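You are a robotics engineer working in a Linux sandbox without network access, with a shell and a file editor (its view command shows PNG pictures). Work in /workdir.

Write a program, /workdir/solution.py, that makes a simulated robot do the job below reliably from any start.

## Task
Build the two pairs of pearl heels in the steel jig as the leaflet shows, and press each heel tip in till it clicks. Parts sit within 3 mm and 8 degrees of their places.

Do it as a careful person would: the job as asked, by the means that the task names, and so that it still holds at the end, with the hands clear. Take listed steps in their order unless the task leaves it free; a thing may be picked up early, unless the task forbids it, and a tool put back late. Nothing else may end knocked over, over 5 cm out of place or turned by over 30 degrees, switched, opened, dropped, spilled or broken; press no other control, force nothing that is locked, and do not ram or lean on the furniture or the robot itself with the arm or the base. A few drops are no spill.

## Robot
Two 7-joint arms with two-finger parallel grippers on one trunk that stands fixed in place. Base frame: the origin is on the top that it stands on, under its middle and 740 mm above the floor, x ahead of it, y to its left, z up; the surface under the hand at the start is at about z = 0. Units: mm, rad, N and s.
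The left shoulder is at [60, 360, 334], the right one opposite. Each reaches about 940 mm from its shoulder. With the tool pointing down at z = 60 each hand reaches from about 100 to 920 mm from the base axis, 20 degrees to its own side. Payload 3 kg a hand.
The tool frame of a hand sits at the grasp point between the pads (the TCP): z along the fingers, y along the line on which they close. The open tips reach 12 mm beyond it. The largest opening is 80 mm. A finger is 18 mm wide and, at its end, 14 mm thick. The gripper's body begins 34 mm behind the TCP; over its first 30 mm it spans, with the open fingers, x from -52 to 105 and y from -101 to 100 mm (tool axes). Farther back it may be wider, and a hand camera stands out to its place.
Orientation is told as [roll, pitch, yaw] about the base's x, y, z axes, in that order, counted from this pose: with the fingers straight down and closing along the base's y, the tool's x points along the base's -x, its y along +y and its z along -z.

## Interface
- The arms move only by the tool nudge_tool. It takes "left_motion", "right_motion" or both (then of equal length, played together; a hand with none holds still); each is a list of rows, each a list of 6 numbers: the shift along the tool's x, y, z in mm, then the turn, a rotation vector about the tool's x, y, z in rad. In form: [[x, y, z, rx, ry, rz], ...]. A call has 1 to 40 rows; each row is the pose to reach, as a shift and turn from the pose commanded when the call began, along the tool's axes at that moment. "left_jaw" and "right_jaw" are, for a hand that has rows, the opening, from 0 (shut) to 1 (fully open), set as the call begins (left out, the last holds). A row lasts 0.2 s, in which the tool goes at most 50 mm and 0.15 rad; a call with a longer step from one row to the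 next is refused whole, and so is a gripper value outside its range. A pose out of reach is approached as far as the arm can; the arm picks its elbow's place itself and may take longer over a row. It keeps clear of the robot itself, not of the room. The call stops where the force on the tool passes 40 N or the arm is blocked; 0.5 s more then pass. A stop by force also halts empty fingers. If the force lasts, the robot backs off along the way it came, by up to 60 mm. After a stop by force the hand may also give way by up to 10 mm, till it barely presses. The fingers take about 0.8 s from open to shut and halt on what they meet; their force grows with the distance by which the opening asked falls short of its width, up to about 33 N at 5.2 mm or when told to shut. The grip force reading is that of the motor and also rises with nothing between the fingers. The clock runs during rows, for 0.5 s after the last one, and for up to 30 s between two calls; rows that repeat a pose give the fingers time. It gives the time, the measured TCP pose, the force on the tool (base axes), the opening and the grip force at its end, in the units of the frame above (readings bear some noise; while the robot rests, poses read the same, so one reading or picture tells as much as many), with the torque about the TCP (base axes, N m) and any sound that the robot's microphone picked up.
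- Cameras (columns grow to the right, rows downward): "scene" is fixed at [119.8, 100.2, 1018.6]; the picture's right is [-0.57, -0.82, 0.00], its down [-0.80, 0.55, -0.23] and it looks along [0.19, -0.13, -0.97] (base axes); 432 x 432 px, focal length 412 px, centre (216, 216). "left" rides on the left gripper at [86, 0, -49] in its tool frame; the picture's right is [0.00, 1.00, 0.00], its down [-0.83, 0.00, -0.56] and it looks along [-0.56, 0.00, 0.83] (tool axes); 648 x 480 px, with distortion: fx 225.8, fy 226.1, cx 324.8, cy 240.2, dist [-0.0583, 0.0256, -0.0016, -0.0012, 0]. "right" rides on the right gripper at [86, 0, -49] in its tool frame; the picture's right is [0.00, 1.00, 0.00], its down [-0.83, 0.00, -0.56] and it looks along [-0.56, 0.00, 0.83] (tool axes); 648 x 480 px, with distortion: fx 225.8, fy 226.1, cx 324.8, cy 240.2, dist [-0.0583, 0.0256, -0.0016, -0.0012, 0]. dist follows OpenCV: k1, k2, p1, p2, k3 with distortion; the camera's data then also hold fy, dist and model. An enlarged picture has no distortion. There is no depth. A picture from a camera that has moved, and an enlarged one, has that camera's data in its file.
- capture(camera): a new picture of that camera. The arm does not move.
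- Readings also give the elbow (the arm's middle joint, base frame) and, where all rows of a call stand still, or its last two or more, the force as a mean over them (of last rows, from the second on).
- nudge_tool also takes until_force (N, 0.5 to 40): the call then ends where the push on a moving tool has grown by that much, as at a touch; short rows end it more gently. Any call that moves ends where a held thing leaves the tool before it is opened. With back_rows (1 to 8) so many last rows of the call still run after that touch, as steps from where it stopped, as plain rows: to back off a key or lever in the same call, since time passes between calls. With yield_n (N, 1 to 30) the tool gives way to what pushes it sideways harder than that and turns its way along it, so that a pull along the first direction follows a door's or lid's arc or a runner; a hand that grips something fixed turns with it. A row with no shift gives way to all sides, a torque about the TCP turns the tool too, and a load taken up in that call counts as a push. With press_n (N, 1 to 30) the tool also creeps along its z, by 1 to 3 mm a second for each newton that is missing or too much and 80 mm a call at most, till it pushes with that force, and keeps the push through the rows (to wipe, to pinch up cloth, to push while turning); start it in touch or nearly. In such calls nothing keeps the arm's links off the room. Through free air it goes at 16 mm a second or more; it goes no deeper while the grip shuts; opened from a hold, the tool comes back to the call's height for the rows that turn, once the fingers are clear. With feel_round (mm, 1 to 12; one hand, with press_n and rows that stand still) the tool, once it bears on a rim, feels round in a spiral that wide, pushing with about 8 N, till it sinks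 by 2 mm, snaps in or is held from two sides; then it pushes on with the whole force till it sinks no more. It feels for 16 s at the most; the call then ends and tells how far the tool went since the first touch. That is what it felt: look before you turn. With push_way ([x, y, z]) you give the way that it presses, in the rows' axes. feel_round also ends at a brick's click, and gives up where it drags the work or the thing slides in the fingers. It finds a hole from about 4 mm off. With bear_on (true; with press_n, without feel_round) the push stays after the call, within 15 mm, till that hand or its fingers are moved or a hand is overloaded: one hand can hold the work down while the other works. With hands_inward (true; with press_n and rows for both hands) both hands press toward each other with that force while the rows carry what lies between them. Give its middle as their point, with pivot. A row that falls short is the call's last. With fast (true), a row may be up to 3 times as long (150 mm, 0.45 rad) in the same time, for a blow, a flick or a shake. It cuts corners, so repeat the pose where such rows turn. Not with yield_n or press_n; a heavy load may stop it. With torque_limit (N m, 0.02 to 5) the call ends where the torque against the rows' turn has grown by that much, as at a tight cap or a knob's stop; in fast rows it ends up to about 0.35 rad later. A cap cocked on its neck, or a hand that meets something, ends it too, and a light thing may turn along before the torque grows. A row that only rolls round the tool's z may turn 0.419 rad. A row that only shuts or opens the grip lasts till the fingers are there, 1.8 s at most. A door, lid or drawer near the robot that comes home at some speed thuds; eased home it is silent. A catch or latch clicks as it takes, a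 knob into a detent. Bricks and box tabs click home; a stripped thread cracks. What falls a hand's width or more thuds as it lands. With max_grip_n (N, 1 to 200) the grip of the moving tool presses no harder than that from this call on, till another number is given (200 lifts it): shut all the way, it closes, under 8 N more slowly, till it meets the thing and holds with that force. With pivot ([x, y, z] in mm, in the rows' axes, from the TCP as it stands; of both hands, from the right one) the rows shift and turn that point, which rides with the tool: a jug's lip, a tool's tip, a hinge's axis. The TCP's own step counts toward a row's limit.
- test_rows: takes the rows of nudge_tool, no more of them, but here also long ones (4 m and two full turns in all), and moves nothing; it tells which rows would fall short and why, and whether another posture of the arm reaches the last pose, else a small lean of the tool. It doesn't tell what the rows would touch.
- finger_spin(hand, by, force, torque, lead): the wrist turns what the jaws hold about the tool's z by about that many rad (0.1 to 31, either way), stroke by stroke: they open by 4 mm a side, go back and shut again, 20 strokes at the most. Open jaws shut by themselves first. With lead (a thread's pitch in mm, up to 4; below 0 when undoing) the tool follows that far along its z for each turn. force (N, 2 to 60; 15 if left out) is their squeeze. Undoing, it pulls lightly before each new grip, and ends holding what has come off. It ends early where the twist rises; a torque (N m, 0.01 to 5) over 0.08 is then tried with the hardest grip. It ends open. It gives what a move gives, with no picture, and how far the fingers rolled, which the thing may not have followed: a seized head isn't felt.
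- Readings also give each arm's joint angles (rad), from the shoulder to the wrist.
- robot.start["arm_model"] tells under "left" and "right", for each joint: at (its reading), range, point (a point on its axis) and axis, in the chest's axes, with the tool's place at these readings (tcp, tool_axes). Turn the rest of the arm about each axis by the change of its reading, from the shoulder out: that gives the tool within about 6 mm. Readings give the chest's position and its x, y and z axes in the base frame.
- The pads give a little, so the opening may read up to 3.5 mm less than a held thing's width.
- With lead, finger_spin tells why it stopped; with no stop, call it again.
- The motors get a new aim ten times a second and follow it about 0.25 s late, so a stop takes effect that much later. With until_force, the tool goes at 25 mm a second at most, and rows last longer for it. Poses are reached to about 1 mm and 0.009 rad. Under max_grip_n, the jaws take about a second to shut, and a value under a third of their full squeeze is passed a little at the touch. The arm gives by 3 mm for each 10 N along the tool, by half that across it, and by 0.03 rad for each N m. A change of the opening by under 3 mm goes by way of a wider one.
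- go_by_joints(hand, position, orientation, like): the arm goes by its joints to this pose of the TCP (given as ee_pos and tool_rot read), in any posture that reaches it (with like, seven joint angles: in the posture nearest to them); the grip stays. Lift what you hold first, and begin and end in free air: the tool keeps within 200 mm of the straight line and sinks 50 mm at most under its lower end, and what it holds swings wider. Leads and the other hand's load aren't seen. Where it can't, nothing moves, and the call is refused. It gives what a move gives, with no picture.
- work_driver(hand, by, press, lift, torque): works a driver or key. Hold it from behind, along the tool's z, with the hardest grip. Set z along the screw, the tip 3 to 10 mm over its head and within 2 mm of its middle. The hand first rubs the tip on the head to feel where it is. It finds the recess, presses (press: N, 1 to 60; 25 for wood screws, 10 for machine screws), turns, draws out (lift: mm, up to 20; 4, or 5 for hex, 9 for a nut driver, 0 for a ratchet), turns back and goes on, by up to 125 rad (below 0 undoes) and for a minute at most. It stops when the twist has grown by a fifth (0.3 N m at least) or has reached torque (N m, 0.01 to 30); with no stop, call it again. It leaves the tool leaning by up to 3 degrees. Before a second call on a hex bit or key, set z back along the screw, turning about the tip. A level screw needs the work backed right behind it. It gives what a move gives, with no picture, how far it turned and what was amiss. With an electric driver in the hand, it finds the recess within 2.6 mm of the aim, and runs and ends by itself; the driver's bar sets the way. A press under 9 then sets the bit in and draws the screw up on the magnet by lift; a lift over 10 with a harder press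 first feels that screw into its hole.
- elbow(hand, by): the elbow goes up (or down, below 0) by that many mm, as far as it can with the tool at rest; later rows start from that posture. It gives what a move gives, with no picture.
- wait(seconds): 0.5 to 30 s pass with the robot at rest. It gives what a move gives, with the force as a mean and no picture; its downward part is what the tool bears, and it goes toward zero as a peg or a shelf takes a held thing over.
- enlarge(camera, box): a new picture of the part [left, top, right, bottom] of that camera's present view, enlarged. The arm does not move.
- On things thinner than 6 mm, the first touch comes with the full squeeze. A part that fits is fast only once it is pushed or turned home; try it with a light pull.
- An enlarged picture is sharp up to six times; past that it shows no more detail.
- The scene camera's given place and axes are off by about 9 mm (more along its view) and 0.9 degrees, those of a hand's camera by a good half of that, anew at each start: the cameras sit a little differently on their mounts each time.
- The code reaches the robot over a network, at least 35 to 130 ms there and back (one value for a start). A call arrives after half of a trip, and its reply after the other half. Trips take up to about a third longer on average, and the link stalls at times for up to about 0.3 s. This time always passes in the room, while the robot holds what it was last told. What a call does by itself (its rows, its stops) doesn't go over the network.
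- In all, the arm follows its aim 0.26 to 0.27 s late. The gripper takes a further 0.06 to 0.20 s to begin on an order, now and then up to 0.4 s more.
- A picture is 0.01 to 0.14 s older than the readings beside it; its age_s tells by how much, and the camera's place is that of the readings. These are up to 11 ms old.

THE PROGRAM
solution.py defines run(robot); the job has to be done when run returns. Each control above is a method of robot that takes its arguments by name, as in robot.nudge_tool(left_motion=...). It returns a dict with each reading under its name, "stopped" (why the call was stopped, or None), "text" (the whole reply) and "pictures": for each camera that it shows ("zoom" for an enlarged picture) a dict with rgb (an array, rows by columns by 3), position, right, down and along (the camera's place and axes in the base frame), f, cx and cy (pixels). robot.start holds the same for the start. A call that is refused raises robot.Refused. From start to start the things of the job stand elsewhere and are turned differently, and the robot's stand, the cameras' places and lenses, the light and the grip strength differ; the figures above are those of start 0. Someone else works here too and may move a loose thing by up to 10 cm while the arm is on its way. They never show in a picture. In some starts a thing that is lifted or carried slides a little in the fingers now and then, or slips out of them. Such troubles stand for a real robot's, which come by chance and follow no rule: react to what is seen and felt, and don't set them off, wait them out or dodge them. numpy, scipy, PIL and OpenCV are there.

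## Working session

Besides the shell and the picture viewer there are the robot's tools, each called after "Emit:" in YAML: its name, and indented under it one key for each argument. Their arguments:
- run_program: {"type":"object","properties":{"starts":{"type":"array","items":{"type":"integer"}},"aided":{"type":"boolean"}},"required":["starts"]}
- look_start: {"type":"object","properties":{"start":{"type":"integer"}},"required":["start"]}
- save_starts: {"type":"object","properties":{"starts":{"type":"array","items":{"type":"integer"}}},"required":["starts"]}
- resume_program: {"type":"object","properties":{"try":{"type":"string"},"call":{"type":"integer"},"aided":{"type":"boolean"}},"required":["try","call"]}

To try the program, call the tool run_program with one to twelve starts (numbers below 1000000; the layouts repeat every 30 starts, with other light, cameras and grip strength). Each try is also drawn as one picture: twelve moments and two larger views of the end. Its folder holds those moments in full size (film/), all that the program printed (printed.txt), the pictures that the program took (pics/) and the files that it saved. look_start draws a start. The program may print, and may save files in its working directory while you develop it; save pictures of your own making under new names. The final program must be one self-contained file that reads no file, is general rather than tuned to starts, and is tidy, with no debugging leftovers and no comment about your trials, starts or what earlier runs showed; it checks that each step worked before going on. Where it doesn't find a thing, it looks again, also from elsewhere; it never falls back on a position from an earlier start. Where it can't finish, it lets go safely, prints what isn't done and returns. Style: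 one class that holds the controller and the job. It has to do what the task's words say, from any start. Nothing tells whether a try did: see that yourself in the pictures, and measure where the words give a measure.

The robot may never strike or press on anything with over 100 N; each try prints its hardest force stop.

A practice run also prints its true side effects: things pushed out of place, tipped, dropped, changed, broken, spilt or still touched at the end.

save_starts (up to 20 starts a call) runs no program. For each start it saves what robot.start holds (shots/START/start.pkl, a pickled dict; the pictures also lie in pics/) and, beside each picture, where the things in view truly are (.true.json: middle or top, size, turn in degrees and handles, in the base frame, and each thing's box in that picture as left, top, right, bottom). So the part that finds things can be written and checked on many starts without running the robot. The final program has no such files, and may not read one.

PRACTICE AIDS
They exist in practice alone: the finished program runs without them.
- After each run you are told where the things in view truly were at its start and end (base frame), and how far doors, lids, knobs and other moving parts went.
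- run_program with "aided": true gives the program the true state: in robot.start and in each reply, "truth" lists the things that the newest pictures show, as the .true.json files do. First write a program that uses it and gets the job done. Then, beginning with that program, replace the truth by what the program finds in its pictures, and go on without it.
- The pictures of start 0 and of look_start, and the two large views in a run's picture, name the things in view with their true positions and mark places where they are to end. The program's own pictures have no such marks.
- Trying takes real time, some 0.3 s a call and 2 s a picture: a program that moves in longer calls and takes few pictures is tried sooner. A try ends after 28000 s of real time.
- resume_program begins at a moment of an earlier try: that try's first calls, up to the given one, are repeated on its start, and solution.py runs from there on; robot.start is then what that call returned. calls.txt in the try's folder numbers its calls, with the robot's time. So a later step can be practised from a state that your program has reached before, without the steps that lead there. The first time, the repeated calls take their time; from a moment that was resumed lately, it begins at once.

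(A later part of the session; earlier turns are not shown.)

```bash
cd /workdir && cat src/00* src/1* src/2*
```

```text
"""Build two pairs of pearl heels in the steel jig, in the order of the leaflet.

Lengths are in mm. A pose is a 4 x 4 matrix in the base frame. Things are found by fitting their
contours to enlarged pictures of the hand cameras, which are first calibrated on the jig.
"""
import heapq
from functools import partial
from types import SimpleNamespace as Record

import cv2
import numpy as np
from scipy import sparse
from scipy.spatial.transform import Rotation

HANDS = ('left', 'right')
UP = np.array([0.0, 0.0, 1.0])
TOOL_DOWN = np.diag([-1.0, 1.0, -1.0])
WRIST, WIDE_OPEN, HOVER = 207.0, 80.0, 110.0
PARKED = np.array([0.0, -1.1, 0.0, 2.3, 0.0, 1.95, 0.0])
JOINT_WEIGHTS = np.array([1.0, 1.0, 0.8, 0.8, 0.5, 0.5, 0.35])
RAY_STEPS = np.array([0.8, 1.6, 3, 5, 7.5, 10, 14, 19, 25, 32, 40])
FINE = (1.2, 0.8, 0.5, 0.35)
SURE, ATTEMPTS, PECKS = 0.44, 8, 16
SURVEY_SIDES = ((0, 0, 1), (-0.1, 0, 1), (-0.3, 0.5, 1), (-0.3, -0.5, 1))
VIEW_RADIUS = {'block': 45, 'keeper': 110, 'ring': 22, 'pearl': 24, 'tip': 22}
# Where along the jig the camera aims, the hand's yaw from the arm's heading, and the side that it looks from.
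CALIBRATION_VIEWS = ((0, 0.0, (-0.6, 0, 1)), (90, 1.5, (0, 0.2, 1)), (-90, 1.0, (-0.2, 0, 1)),
                     (90, -0.5, (0.1, 0, 1)), (-90, -1.4, (0, 0.2, 1)), (0, -2.3, (-0.3, -0.2, 1)))

# The kit. The jig's frame lies on the table, under the middle of the row of pockets; y runs along the row.
MAT_TOP, POCKET_FLOOR, POCKET_RIM, POST_SHOULDER, POST_TOP = 9.0, 19.8, 22.2, 34.0, 46.0
MAT_HALF = np.array([170.0, 420.0])
POCKET_YS, POST_Y = (87.0, 29.0, -29.0, -87.0), 132.0
POCKET_RADIUS, POCKET_FLAT = 22.5, 18.3
KEEPER_HALF, KEEPER_WEB, KEEPER_EDGE, SPACER_TOP = np.array([26.0, 146.0, 4.0]), 25.0, 98.5, 21.0
SHOULDER, TUBE_TOP, PIN_LENGTH = 26.0, 60.0, 11.9
KIT = {('block', 'pink'): 2, ('block', 'silver'): 2, ('ring', 'gold'): 2, ('ring', 'silver'): 2,
       ('pearl', 'white'): 2, ('pearl', 'grey'): 2, ('tip', 'black'): 4}

# Turned parts, with z along the axis. outer, bore: (z, radius). flat: how far from the axis the -x side is cut.
# rims: (radius, z, fillet, rise of the two faces' normals, shows as a crease, polarity).
# flanks: (radius, z, rise of the normal, length). grip: the stretch of the axis that the pads take hold of.
# floor: the fingers stay above this z.
SHAPES = {
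    'block': Record(
        flat=17.4, ball=0, width=8.0, grip=(37.0, 55.0), floor=29.0, bottom=0.0, top=60.0, middle=20.0,
        outer=[(0, 21.4), (8, 21.1), (12, 18), (16, 15.2), (20, 13.3), (25.9, 11.7), (26, 4), (60, 3.8)],
        bore=[(50, -1), (57, 1.6), (60, 2.5)],
        rims=[(21.5, 0.2, 0.2, -90, 0, 0, 0), (17.9, 6.6, 3.8, 0, 40, 0, 0), (12.0, 25.9, 0, 15, 90, 1, 0),
              (3.45, 60.1, 0, 35, 90, 1, 0), (2.5, 60.1, 0, 90, 150, 1, -1), (3.97, 59.2, 0, 0, 35, 0, 0)],
        flanks=[(21.7, z, 0, 2) for z in (2, 4, 6)] + [(3.97, z, 0, 2.5) for z in np.arange(28, 59, 2.5)]),
    'ring': Record(
        flat=99, ball=0, width=25.0, grip=(-3.7, 3.7), floor=-3.0, bottom=-3.75, top=3.75, middle=0.0,
        outer=[(-3.7, 10), (-2.8, 12.5), (2.8, 12.5), (3.7, 10)],
        bore=[(-3.7, 5.2), (-2.9, 4.4), (2.9, 4.4), (3.7, 5.2)],
        rims=[(12.05, 2.8, 0.5, -30, 80, 0, 0), (12.05, -2.8, 0.5, -80, 30, 0, 0),
              (12.55, 3.0, 0, -90, 0, 1, 0), (12.55, -3.0, 0, 0, 90, 1, 0),
              (5.17, 3.7, 0, 90, 135, 1, 0), (4.38, 2.9, 0, 135, 180, 1, 0),
              (5.17, -3.7, 0, -90, -135, 1, 0), (4.38, -2.9, 0, -135, -180, 1, 0)],
        flanks=[]),
    'pearl': Record(
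        flat=99, ball=14.98, width=30.0, grip=(-5.0, 5.0), floor=-12.0, bottom=-13.0, top=13.0, middle=0.0,
        outer=[(z, np.sqrt(15 ** 2 - z ** 2) - 0.1) for z in np.linspace(-13, 13, 15)],
        bore=[(-13, 5.2), (-12.2, 4.4), (12.2, 4.4), (13, 5.2)],
        rims=[(5.17, 13.0, 0, 90, 135, 1, 0), (4.38, 12.2, 0, 135, 180, 1, -1), (7.2, 13.0, 0, 60, 90, 0, 0),
              (5.17, -13.0, 0, -90, -135, 1, 0), (4.38, -12.2, 0, -135, -180, 1, -1), (7.2, -13.0, 0, -90, -60, 0, 0)],
        flanks=[]),
    'tip': Record(
        flat=99, ball=0, width=18.0, grip=(-5.5, 5.5), floor=-9.5, bottom=-17.4, top=6.0, middle=0.0,
        outer=[(-17.4, 1.6), (-5.5, 1.6), (-5.4, 8.7), (6, 8.7)], bore=[(0, -1)],
        rims=[(7.65, 4.7, 1.3, 0, 90, 0, 0), (8.95, -1.3, 0, -1, 1, 1, -1), (8.65, -5.2, 0.3, -90, 0, 1, 0),
              (0.6, -16.4, 1.0, -90, 0, 0, 0)],
        flanks=[(8.95, z, 0, 2) for z in (-4, 0, 2, 4)] + [(1.6, z, 0, 1.5) for z in np.arange(-15.5, -6, 1.5)]),
}


# ---------------------------------------------------------------- geometry

def unit(v):
    v = np.asarray(v, float)
    return v / np.maximum(np.linalg.norm(v, axis=-1, keepdims=True), 1e-12)


def dot(a, b):
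    return np.einsum('...i,...i->...', a, b)


def turn(vector):
    """Rotation matrices of rotation vectors."""
    return Rotation.from_rotvec(np.array(vector, float)).as_matrix()


def turn_vector(matrix):
    """Rotation vectors of rotation matrices."""
    sine = (matrix - np.swapaxes(matrix, -1, -2))[..., (2, 0, 1), (1, 2, 0)] / 2
    angle = np.arctan2(np.linalg.norm(sine, axis=-1), (np.trace(matrix, axis1=-2, axis2=-1) - 1) / 2)
    if angle.max() > 3.1:
        return Rotation.from_matrix(np.array(matrix)).as_rotvec()
    return unit(sine) * angle[..., None]


def angle_between(a, b):
    return np.arccos(np.clip(dot(unit(a), unit(b)), -1, 1))


def swing(a, b):
    """The shortest rotation that takes direction a to direction b."""
    axis = np.cross(a, b)
    if np.linalg.norm(axis) < 1e-9:
        axis = np.cross(a, [0.6, 0.48, 0.64])
    return turn(unit(axis) * angle_between(a, b))


def frame(position=(0, 0, 0), rotation=None):
    """A pose as a 4 x 4 matrix; stacks of positions or rotations give stacks of poses."""
    position = np.asarray(position, float)
    rotation = np.eye(3) if rotation is None else np.asarray(rotation, float)
    pose = np.zeros(np.broadcast_shapes(position.shape[:-1], rotation.shape[:-2]) + (4, 4))
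    pose[..., :3, :3], pose[..., :3, 3], pose[..., 3, 3] = rotation, position, 1
    return pose


def inverse(pose):
    return np.linalg.inv(pose)


def carry(pose, points):
    """Points (..., n, 3) given in a pose's own frame, in the outer frame."""
    return points @ np.swapaxes(pose[..., :3, :3], -1, -2) + pose[..., None, :3, 3]


def shifted(pose, shift):
    moved = pose.copy()
    moved[..., :3, 3] += shift
    return moved


def spins(count):
    return frame(rotation=turn(np.arange(count)[:, None] * 2 * np.pi / count * UP))


def spun_toward(pose, side):
    """The pose turned about its own z axis till its y axis comes nearest to a direction."""
    x, y, _ = side @ pose[:3, :3]
    return pose @ frame(rotation=turn(UP * np.arctan2(-x, y)))


def tool_axes(roll=0.0, pitch=0.0, yaw=0.0):
    return Rotation.from_euler('xyz', [roll, pitch, yaw]).as_matrix() @ TOOL_DOWN


def sphere_directions(count):
    k = np.arange(count) + 0.5
    z = 1 - 2 * k / count
    azimuth = k * np.pi * (3 - np.sqrt(5))
    return np.c_[np.sqrt(1 - z * z) * np.cos(azimuth), np.sqrt(1 - z * z) * np.sin(azimuth), z]


# ---------------------------------------------------------------- contour models
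# A model maps eye positions (h, 3), given in the thing's frame, to its contour: points (h, n, 3),
# unit directions across the contour, a mask of those in sight, and for each point its polarity
# (+1 brighter along that direction, -1 darker, 0 either) and the length of contour it stands for.

def edge_points(eye, points, outward, low, high, fillet, crease):
    """Contour along a level edge between two faces whose normals rise by `low` and `high` degrees."""
    sight = unit(eye[:, None] - points)
    n0, n1 = (outward * np.cos(a)[..., None] + UP * np.sin(a)[..., None] for a in np.radians([low, high]))
    f0, f1 = dot(n0, sight), dot(n1, sight)
    outline = (f0 > 0) != (f1 > 0)
    across = unit(np.cross(np.cross(UP, outward), sight))
    sense = np.where(outline, dot(across, n0 + n1), dot(across, n1 - n0))
    across = across * np.sign(sense)[..., None]
    points = points + fillet[..., None] * np.where(outline[..., None], across, unit(n0 + n1))
    return points, across, outline | (crease & (f0 > 0))


def rim_contour(shape, eye):
    rims = np.array(shape.rims, float)
    counts = np.clip((rims[:, 0] + rims[:, 2]) * 3, 16, 54).astype(int)
    r, z, fillet, low, high, crease, polarity = np.repeat(rims, counts, 0).T
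    azimuth = np.concatenate([(np.arange(n) + 0.5) * 2 * np.pi / n for n in counts])
    outward = np.c_[np.cos(azimuth), np.sin(azimuth), 0 * azimuth]
    points = outward * r[:, None] + UP * z[:, None]
    length = 2 * np.pi * (r + fillet) / np.repeat(counts, counts)
    cut = points[:, 0] < fillet - shape.flat
    points[cut, 0], outward[cut] = fillet[cut] - shape.flat, (-1, 0, 0)
    return edge_points(eye, points, outward, low, high, fillet, crease > 0) + (polarity, length)


def flank_contour(shape, eye):
    """Where the line of sight grazes the smooth sides of a turned part."""
    r, z, rise, length = np.repeat(np.array(shape.flanks, float), 2, 0).T
    rise, side = np.radians(rise), np.resize([1, -1], len(r))
    reach = np.maximum(np.hypot(eye[:, :1], eye[:, 1:2]), 1e-6)
    cosine = (r - np.tan(rise) * (eye[:, 2:] - z)) / reach
    azimuth = np.arctan2(eye[:, 1:2], eye[:, :1]) + side * np.arccos(np.clip(cosine, -1, 1))
    outward = np.stack([np.cos(azimuth), np.sin(azimuth), 0 * azimuth], -1)
    points = outward * r[:, None] + UP * z[:, None]
    across = outward * np.cos(rise)[:, None] + UP * np.sin(rise)[:, None]
    seen = (abs(cosine) < 1) & ((r < 0.7 * shape.flat) | (outward[..., 0] > -0.6))
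    return points, across, seen, 0 * r, length


def ball_contour(shape, eye, count=48):
    sight = unit(eye)[:, None]
    first = unit(np.cross(sight, [0.6, 0.48, 0.64]))
    around = (np.arange(count) * 2 * np.pi / count)[:, None]
    sine = (shape.ball / np.linalg.norm(eye, axis=1))[:, None, None]
    across = (first * np.cos(around) + np.cross(sight, first) * np.sin(around)) * np.sqrt(1 - sine ** 2) + sight * sine
    points = across * shape.ball
    seen = abs(points[..., 2]) < shape.outer[-1][0] - 0.3
    return points, across, seen, np.zeros(count), np.full(count, 2 * np.pi * shape.ball / count)


def join_contours(pieces):
    return tuple(np.concatenate([piece[k] for piece in pieces], 1 if k < 3 else 0) for k in range(5))


def within(shape, points):
    """Which points lie in the material of a turned part."""
    r, z = np.hypot(points[..., 0], points[..., 1]), points[..., 2]
    return ((r < np.interp(z, *np.transpose(shape.outer), left=0, right=0) - 0.15)
            & (r > np.interp(z, *np.transpose(shape.bore)) + 0.15) & (points[..., 0] > 0.2 - shape.flat))


def part_contour(shape, eye):
    pieces = [rim_contour(shape, eye)]
    if shape.flanks:
        pieces.append(flank_contour(shape, eye))
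    if shape.ball:
        pieces.append(ball_contour(shape, eye))
    points, across, seen, polarity, length = join_contours(pieces)
    start = points[seen]
    rays = start[:, None] + unit(eye[np.nonzero(seen)[0]] - start)[:, None] * RAY_STEPS[:, None]
    seen[seen] = ~within(shape, rays).any(1)
    return points, across, seen, polarity, length


# ---------------------------------------------------------------- fitting models to pictures

def camera_pose(picture):
    axes = np.c_[picture['right'], picture['down'], picture['along']]
    return frame(picture['position'], Rotation.from_matrix(axes).as_matrix())


def make_view(picture, pose, tool=None, opening=WIDE_OPEN):
    return Record(rgb=np.asarray(picture['rgb']), f=picture['f'], centre=np.array([picture['cx'], picture['cy']]) - 0.5,
                  pose=pose, tool=tool, screens=hand_screens(opening), blurs={})


def project(view, points):
    local = (points - view.pose[:3, 3]) @ view.pose[:3, :3]
    return view.centre + view.f * local[..., :2] / np.maximum(local[..., 2:], 1e-3)


def sight_lines(view, pixels):
    pixels = (np.asarray(pixels, float) - view.centre) / view.f
    return unit(np.concatenate([pixels, np.ones_like(pixels[..., :1])], -1) @ view.pose[:3, :3].T)


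def on_level(view, pixels, height):
    """Where the lines of sight through these pixels meet the level plane at that height."""
    lines = sight_lines(view, pixels)
    return view.pose[:3, 3] + lines * (height - view.pose[2, 3]) / np.minimum(lines[..., 2:], -1e-3)


def in_picture(view, pixels, margin=3):
    rows, columns = view.rgb.shape[:2]
    return ((pixels > margin) & (pixels < (columns - 1 - margin, rows - 1 - margin))).all(-1)


def sample(image, pixels):
    """Interpolated values of an image at pixels of any shape (..., 2)."""
    flat = pixels.reshape(-1, 2).astype(np.float32)
    padded = np.zeros((len(flat) // 1024 + 1, 1024, 2), np.float32)
    padded.reshape(-1, 2)[:len(flat)] = flat
    values = cv2.remap(image, padded, None, cv2.INTER_LINEAR, borderMode=cv2.BORDER_REPLICATE)
    return values.reshape((-1,) + image.shape[2:])[:len(flat)].reshape(pixels.shape[:-1] + image.shape[2:])


def smoothed(view, sigma):
    """The picture blurred by about sigma pixels, on a scale on which shade hides no contrast."""
    level = int(np.clip(round(2 * np.log2(max(sigma, 0.1))), 0, 8))
    if level not in view.blurs:
        tone = 50 * np.log(view.rgb.astype(np.float32) + 45)
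        view.blurs[level] = cv2.GaussianBlur(tone, (0, 0), 2 ** (level / 2))
    return view.blurs[level], 2 ** (level / 2)


def unhidden(view, points):
    """Which points are in the picture and not behind the fingers or the hand."""
    pixels = project(view, points)
    clear = in_picture(view, pixels) & ((points - view.pose[:3, 3]) @ view.pose[:3, 2] > 10)
    if view.tool is not None:
        to_tool = inverse(view.tool)
        eye = carry(to_tool, view.pose[None, :3, 3])[0]
        span = carry(to_tool, points) - eye
        span[abs(span) < 1e-9] = 1e-9
        for low, high in view.screens:
            a, b = (low - eye) / span, (high - eye) / span
            enter, leave = np.minimum(a, b).max(-1), np.maximum(a, b).min(-1)
            clear &= (enter > leave) | (enter > 1) | (leave < 0)
    return clear


def find_edges(view, points, across, polarity, reach):
    """For each contour point: how far (mm) the likeliest edge within reach lies, and how clear it is (0 to 1)."""
    pixels = project(view, points)
    stride = project(view, points + 0.1 * across) * 10 - pixels * 10
    scale = np.median(np.linalg.norm(stride, axis=1))
    step = max(reach / 5, 0.6 / scale)
    image, sigma = smoothed(view, 0.8 * step * scale)
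    offsets = np.arange(-7, 8) * step
    profile = sample(image, pixels[:, None] + stride[:, None] * offsets[:, None])
    slope = (profile[:, 2:] - profile[:, :-2]) * max(1, sigma / (step * scale))
    bright = slope.mean(2)
    power = np.sqrt(bright ** 2 + 2 * ((slope - bright[..., None]) ** 2).sum(2))
    power = np.where(polarity[:, None] * bright < 0, 0.15 * power, power)
    before, here, after = power[:, :-2], power[:, 1:-1], power[:, 2:]
    merit = ((here >= before) & (here >= after)) * here / (here + 12) * np.exp(-0.5 * (np.arange(-5, 6) / 3.5) ** 2)
    row, best = np.arange(len(points)), merit.argmax(1)
    before, here, after = before[row, best], here[row, best], after[row, best]
    offset = (best - 5 + np.clip(0.5 * (before - after) / np.minimum(before - 2 * here + after, -1e-6), -.5, .5)) * step
    along = unit(stride[:, ::-1] * (1, -1)) * sigma * 1.5
    ends = sample(image, (pixels + stride * offset[:, None])[:, None] + np.stack([along, -along], 1))
    here = np.maximum(here - 0.7 * abs((ends[:, 0] - ends[:, 1]).mean(1)), 0)
    return offset, (merit[row, best] > 0) * here ** 2 / (here ** 2 + 2.5 ** 2)


def measure(view, model, poses, reach):
    """Compare a model at several poses with one picture. One row for each contour point in sight."""
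    eye = np.einsum('hji,hj->hi', poses[:, :3, :3], view.pose[:3, 3] - poses[:, :3, 3])
    points, across, seen, polarity, length = model(eye)
    points, across = carry(poses, points), across @ np.swapaxes(poses[:, :3, :3], 1, 2)
    seen[seen] = unhidden(view, points[seen])
    owner, index = np.nonzero(seen)
    points, across = points[seen], across[seen]
    offset, clarity = find_edges(view, points, across, polarity[index], reach) if len(owner) else np.zeros((2, 0))
    return Record(owner=owner, index=index, points=points, across=across, offset=offset, clarity=clarity,
                  length=length[index])


def fit(views, model, poses, reaches, prior=None):
    """Draw each pose onto the edges of the pictures, searching `reaches` mm in turn.

    prior(poses) gives further equations: rows (h, k, 6) on shift and turn, and their right sides (h, k).
    Returns the poses, the length of contour that each explains, and the share that this is of all in sight.
    """
    poses = np.array(poses, float).reshape(-1, 4, 4)
    count = len(poses)
    for reach in reaches:
        found = [measure(view, model, poses, reach) for view in views]
        owner, points, across, offset, clarity, length = (
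            np.concatenate([getattr(f, name) for f in found])
            for name in ('owner', 'points', 'across', 'offset', 'clarity', 'length'))
        rows = np.c_[across, np.cross(points - poses[owner, :3, 3], across)]
        gather = sparse.csr_matrix((np.ones(len(owner)), (owner, np.arange(len(owner)))), (count, len(owner)))
        base = np.tile(np.diag([0.05] * 3 + [8.0] * 3) / reach ** 2, (count, 1, 1))
        pull = np.zeros((count, 6))
        if prior:
            extra, wanted = prior(poses)
            base += np.swapaxes(extra, 1, 2) @ extra
            pull += np.einsum('hki,hk->hi', extra, wanted)
        squares = (rows[:, :, None] * rows[:, None]).reshape(-1, 36)
        miss = offset
        for spread in (0.6 * reach, 0.35 * reach, 0.25 * reach):
            weight = clarity / (1 + (miss / spread) ** 2) ** 2 / (0.08 + 0.4 * reach) ** 2
            normal = base + (gather @ (squares * weight[:, None])).reshape(-1, 6, 6)
            step = np.linalg.solve(normal, (pull + gather @ (rows * (weight * offset)[:, None]))[..., None])[..., 0]
            miss = offset - dot(rows, step[owner])
        poses = frame(poses[:, :3, 3] + step[:, :3], turn(step[:, 3:]) @ poses[:, :3, :3])
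    explained = gather @ (length * clarity * np.exp(-0.5 * (miss / (0.06 + 0.25 * reach)) ** 2))
    return poses, explained, explained / np.maximum(gather @ length, 1e-6)


def straight(start, end, count):
    """Points along a line; the material lies to its left."""
    start, end = np.array(start, float), np.array(end, float)
    way = unit(end - start)
    points = start + (end - start) * ((np.arange(count) + 0.5) / count)[:, None]
    return points, np.tile([way[1], -way[0]], (count, 1)), np.full(count, np.linalg.norm(end - start) / count)


def hollow(y, radius, count, span=np.pi):
    """Points round a hole on the y axis."""
    azimuth = span * (2 * (np.arange(count) + 0.5) / count - 1)
    around = np.c_[np.cos(azimuth), np.sin(azimuth)]
    return (0, y) + radius * around, -around, np.full(count, 2 * span * radius / count)


def level_edges(*edges):
    """A model out of (outline, z, rise of the two faces' normals, crease, polarity)."""
    table = np.vstack([np.c_[points, np.full(len(points), z), outward, 0 * length, length, np.tile(rest, (len(points), 1))]
                       for (points, outward, length), z, *rest in edges])

    def contour(eye):
        low, high, crease, polarity = table[:, 7:].T
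        return edge_points(eye, table[:, :3], table[:, 3:6], low, high, 0 * low, crease > 0) + (polarity, table[:, 6])
    return contour


def jig_model(pockets=POCKET_YS):
    walls = [straight((-30, 116), (-30, -116), 60), straight((30, -116), (30, 116), 60),
             straight((-28, -116), (28, -116), 14), straight((28, 116), (-28, 116), 14)]
    for y in pockets:
        walls += [hollow(y, POCKET_RADIUS, 40, 2.35), straight((-POCKET_FLAT, y - 10), (-POCKET_FLAT, y + 10), 8)]
    label = [straight((-44.2, 108), (-44.2, 8), 24), straight((-32, 8), (-32, 108), 24),
             straight((-44, 8), (-33, 8), 5), straight((-33, 108), (-44, 108), 5)]
    return level_edges(*[(wall, POCKET_RIM, 0, 90, 0, 1) for wall in walls],
                       *[(wall, POCKET_FLOOR, -1, 1, 1, -1) for wall in walls],
                       *[(side, POCKET_FLOOR - 0.4, 89, 91, 1, 0) for side in label])


def keeper_model():
    x, y, z = KEEPER_HALF
    sides = [straight((-x, y - 8), (-x, 8 - y), 56), straight((x, 8 - y), (x, y - 8), 56),
             straight((8 - x, -y), (x - 8, -y), 10), straight((x - 8, y), (8 - x, y), 10)]
    holes = [hollow(at, 17.1, 32) for at in POCKET_YS]
    eyes = [hollow(at, 4.5, 14) for at in (POST_Y, -POST_Y)]
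    return level_edges(*[(edge, z, 0, 90, 1, 0) for edge in sides + holes + eyes],
                       *[(edge, -z, -90, 0, 0, 0) for edge in sides + holes])


MODELS = {kind: partial(part_contour, shape) for kind, shape in SHAPES.items()}
MODELS.update(keeper=keeper_model(), jig=jig_model())


def model_above(kind, height):
    """The model of what shows of a thing over that height."""
    def contour(eye):
        points, across, seen, polarity, length = MODELS[kind](eye)
        return points, across, seen & (points[..., 2] > height), polarity, length
    return contour


def held_near(target, shift, lean, spin=0.0, side=None):
    """A prior for fit(): the pose lies within `shift` mm, `lean` and `spin` rad of a target.

    These count along the target's axes, or with its y axis turned toward `side`.
    """
    weights = 1 / np.r_[np.broadcast_to(shift, 3), np.broadcast_to(lean, 2), spin or np.inf]
    axes = (target if side is None else spun_toward(target, side))[:3, :3].T

    def equations(poses):
        rows = np.zeros((len(poses), 6, 6))
        rows[:, :3, :3], rows[:, 3:, 3:] = axes, axes
        twist = turn_vector(target[:3, :3] @ np.swapaxes(poses[:, :3, :3], 1, 2)) if spin else np.cross(poses[:, :3, 2], axes[2])
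        gap = np.c_[(target[:3, 3] - poses[:, :3, 3]) @ axes.T, twist @ axes.T]
        return rows * weights[:, None], gap * weights
    return equations


def calibrate(views, mount, jig, reaches):
    """The camera's true mount on the tool and the jig's pose, from pictures of the jig taken from several sides."""
    for reach in reaches:
        rows, offset, clarity = [], [], []
        for view in views:
            view.pose = view.tool @ mount
            found = measure(view, MODELS['jig'], jig[None], reach)
            points, across = carry(inverse(view.pose), found.points), found.across @ view.pose[:3, :3]
            rows.append(np.c_[-across, -np.cross(points, across),
                              found.across, np.cross(found.points - jig[:3, 3], found.across)])
            offset.append(found.offset)
            clarity.append(found.clarity)
        rows, offset, clarity = np.vstack(rows), np.concatenate(offset), np.concatenate(clarity)
        stiffness = np.array([0.2, 0.2, 0.2, 1e4, 1e4, 1e4, 0.01, 0.01, 300, 3e7, 3e7, 100]) * max(1, reach) ** 2
        wanted = np.r_[np.zeros(8), -jig[2, 3], np.cross(jig[:3, 2], UP)[:2], 0]
        miss = offset
        for spread in (0.6, 0.4, 0.3, 0.3):
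            weight = clarity / (1 + (miss / (spread * reach)) ** 2) ** 2
            step = np.linalg.solve(rows.T @ (rows * weight[:, None]) + np.diag(stiffness),
                                   rows.T @ (weight * offset) + stiffness * wanted)
            miss = offset - rows @ step
        mount = mount @ frame(step[:3], turn(step[3:6]))
        jig = frame(jig[:3, 3] + step[6:9], turn(step[9:]) @ jig[:3, :3])
    for view in views:
        view.pose = view.tool @ mount
    return mount, jig, np.mean((clarity > 0.4) & (abs(miss) < 0.3))


def top_view(view, corner, size, pixel, height):
    """The picture laid onto a level plane (rows along x, columns along y), and where it has content."""
    x, y = np.meshgrid(*(start + np.arange(0, length, pixel) for start, length in zip(corner, size)), indexing='ij')
    points = np.stack([x, y, np.full_like(x, height)], -1)
    scale = view.f / np.linalg.norm(view.pose[:3, 3] - points.mean((0, 1)))
    image = cv2.GaussianBlur(view.rgb.astype(np.float32), (0, 0), max(0.4 * pixel * scale, 0.3))
    return sample(image, project(view, points)), unhidden(view, points.reshape(-1, 3)).reshape(x.shape)


def colour_features(rgb):
    """Brightness, greenness and blueness of colours, all as logarithms."""
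    red, green, blue = np.moveaxis(np.log(np.asarray(rgb, np.float32) + 12), -1, 0)
    return np.stack([(red + green + blue) / 3, green - (red + blue) / 2 + 0.3 * (blue - red), blue - (red + green) / 2], -1)


def spot_jig(view):
    """The level pose at which the jig's pattern on the green mat best matches a picture, and how well."""
    corner, pixel = np.array([100.0, -800.0]), 2.0
    image, valid = top_view(view, corner, (520, 1600), pixel, POCKET_RIM)
    features = colour_features(image)
    layers = [np.where(valid, layer, np.median(layer[valid]) if valid.any() else 0).astype(np.float32)
              for layer in (features[..., 0], np.clip(features[..., 1], 0, 0.25))]
    noise = np.random.default_rng(0).normal(0, 0.02, valid.shape).astype(np.float32)
    best = (-1, None)
    for yaw in np.radians(np.arange(-15, 16, 2.5)):
        grid = np.stack(np.meshgrid(np.arange(-70, 71, pixel), np.arange(-174, 175, pixel), indexing='ij'), -1)
        x, y = np.moveaxis(grid @ turn(UP * yaw)[:2, :2], -1, 0)
        steel, nest = (abs(x + 5) < 41) & (abs(y) < 150), (abs(x) < 30) & (abs(y) < 116)
        pocket = (np.hypot(x, abs(abs(y) - 58) - 29) < POCKET_RADIUS) & (x > -POCKET_FLAT)
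        patterns = (0.4 + 0.6 * steel - 1.0 * nest + 0.8 * pocket, 1.0 - steel)
        match = sum(cv2.matchTemplate(layer + noise, pattern.astype(np.float32), cv2.TM_CCOEFF_NORMED)
                    for layer, pattern in zip(layers, patterns)) / 2
        if match.max() > best[0]:
            cell = np.array(np.unravel_index(match.argmax(), match.shape))
            best = (match.max(), frame(np.r_[corner + cell * pixel + (70, 174), 0], turn(UP * yaw)))
    return best


def locate_jig(view):
    """Where the jig seems to be in one picture of a hand's camera, or None."""
    rough = spot_jig(view)[1]
    starts = [rough @ frame((0, y, z)) for y in (-3, 0, 3) for z in (-8, 0, 8)]
    level = held_near(rough, 50, 0.01)
    poses, _, share = fit([view], MODELS['jig'], starts, (6, 4, 3, 2, 1.2, 0.8), level)
    return poses[share.argmax()] if share.max() > 0.45 else None


def rough_calibration(views, seen_at, mount):
    """The shift of the camera's mount and the jig's pose that best explain where it seemed to be."""
    rows = np.vstack([np.c_[-view.tool[:3, :3], np.eye(3)] for view in views] + [np.diag([0.02] * 3 + [0, 0, 1])])
    wanted = np.concatenate([pose[:3, 3] for pose in seen_at] + [np.zeros(6)])
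    solution = np.linalg.lstsq(rows, wanted, rcond=None)[0]
    yaw = np.mean([np.arctan2(pose[1, 0], pose[0, 0]) for pose in seen_at])
    return shifted(mount, solution[:3]), frame(solution[3:], turn(UP * yaw))
```

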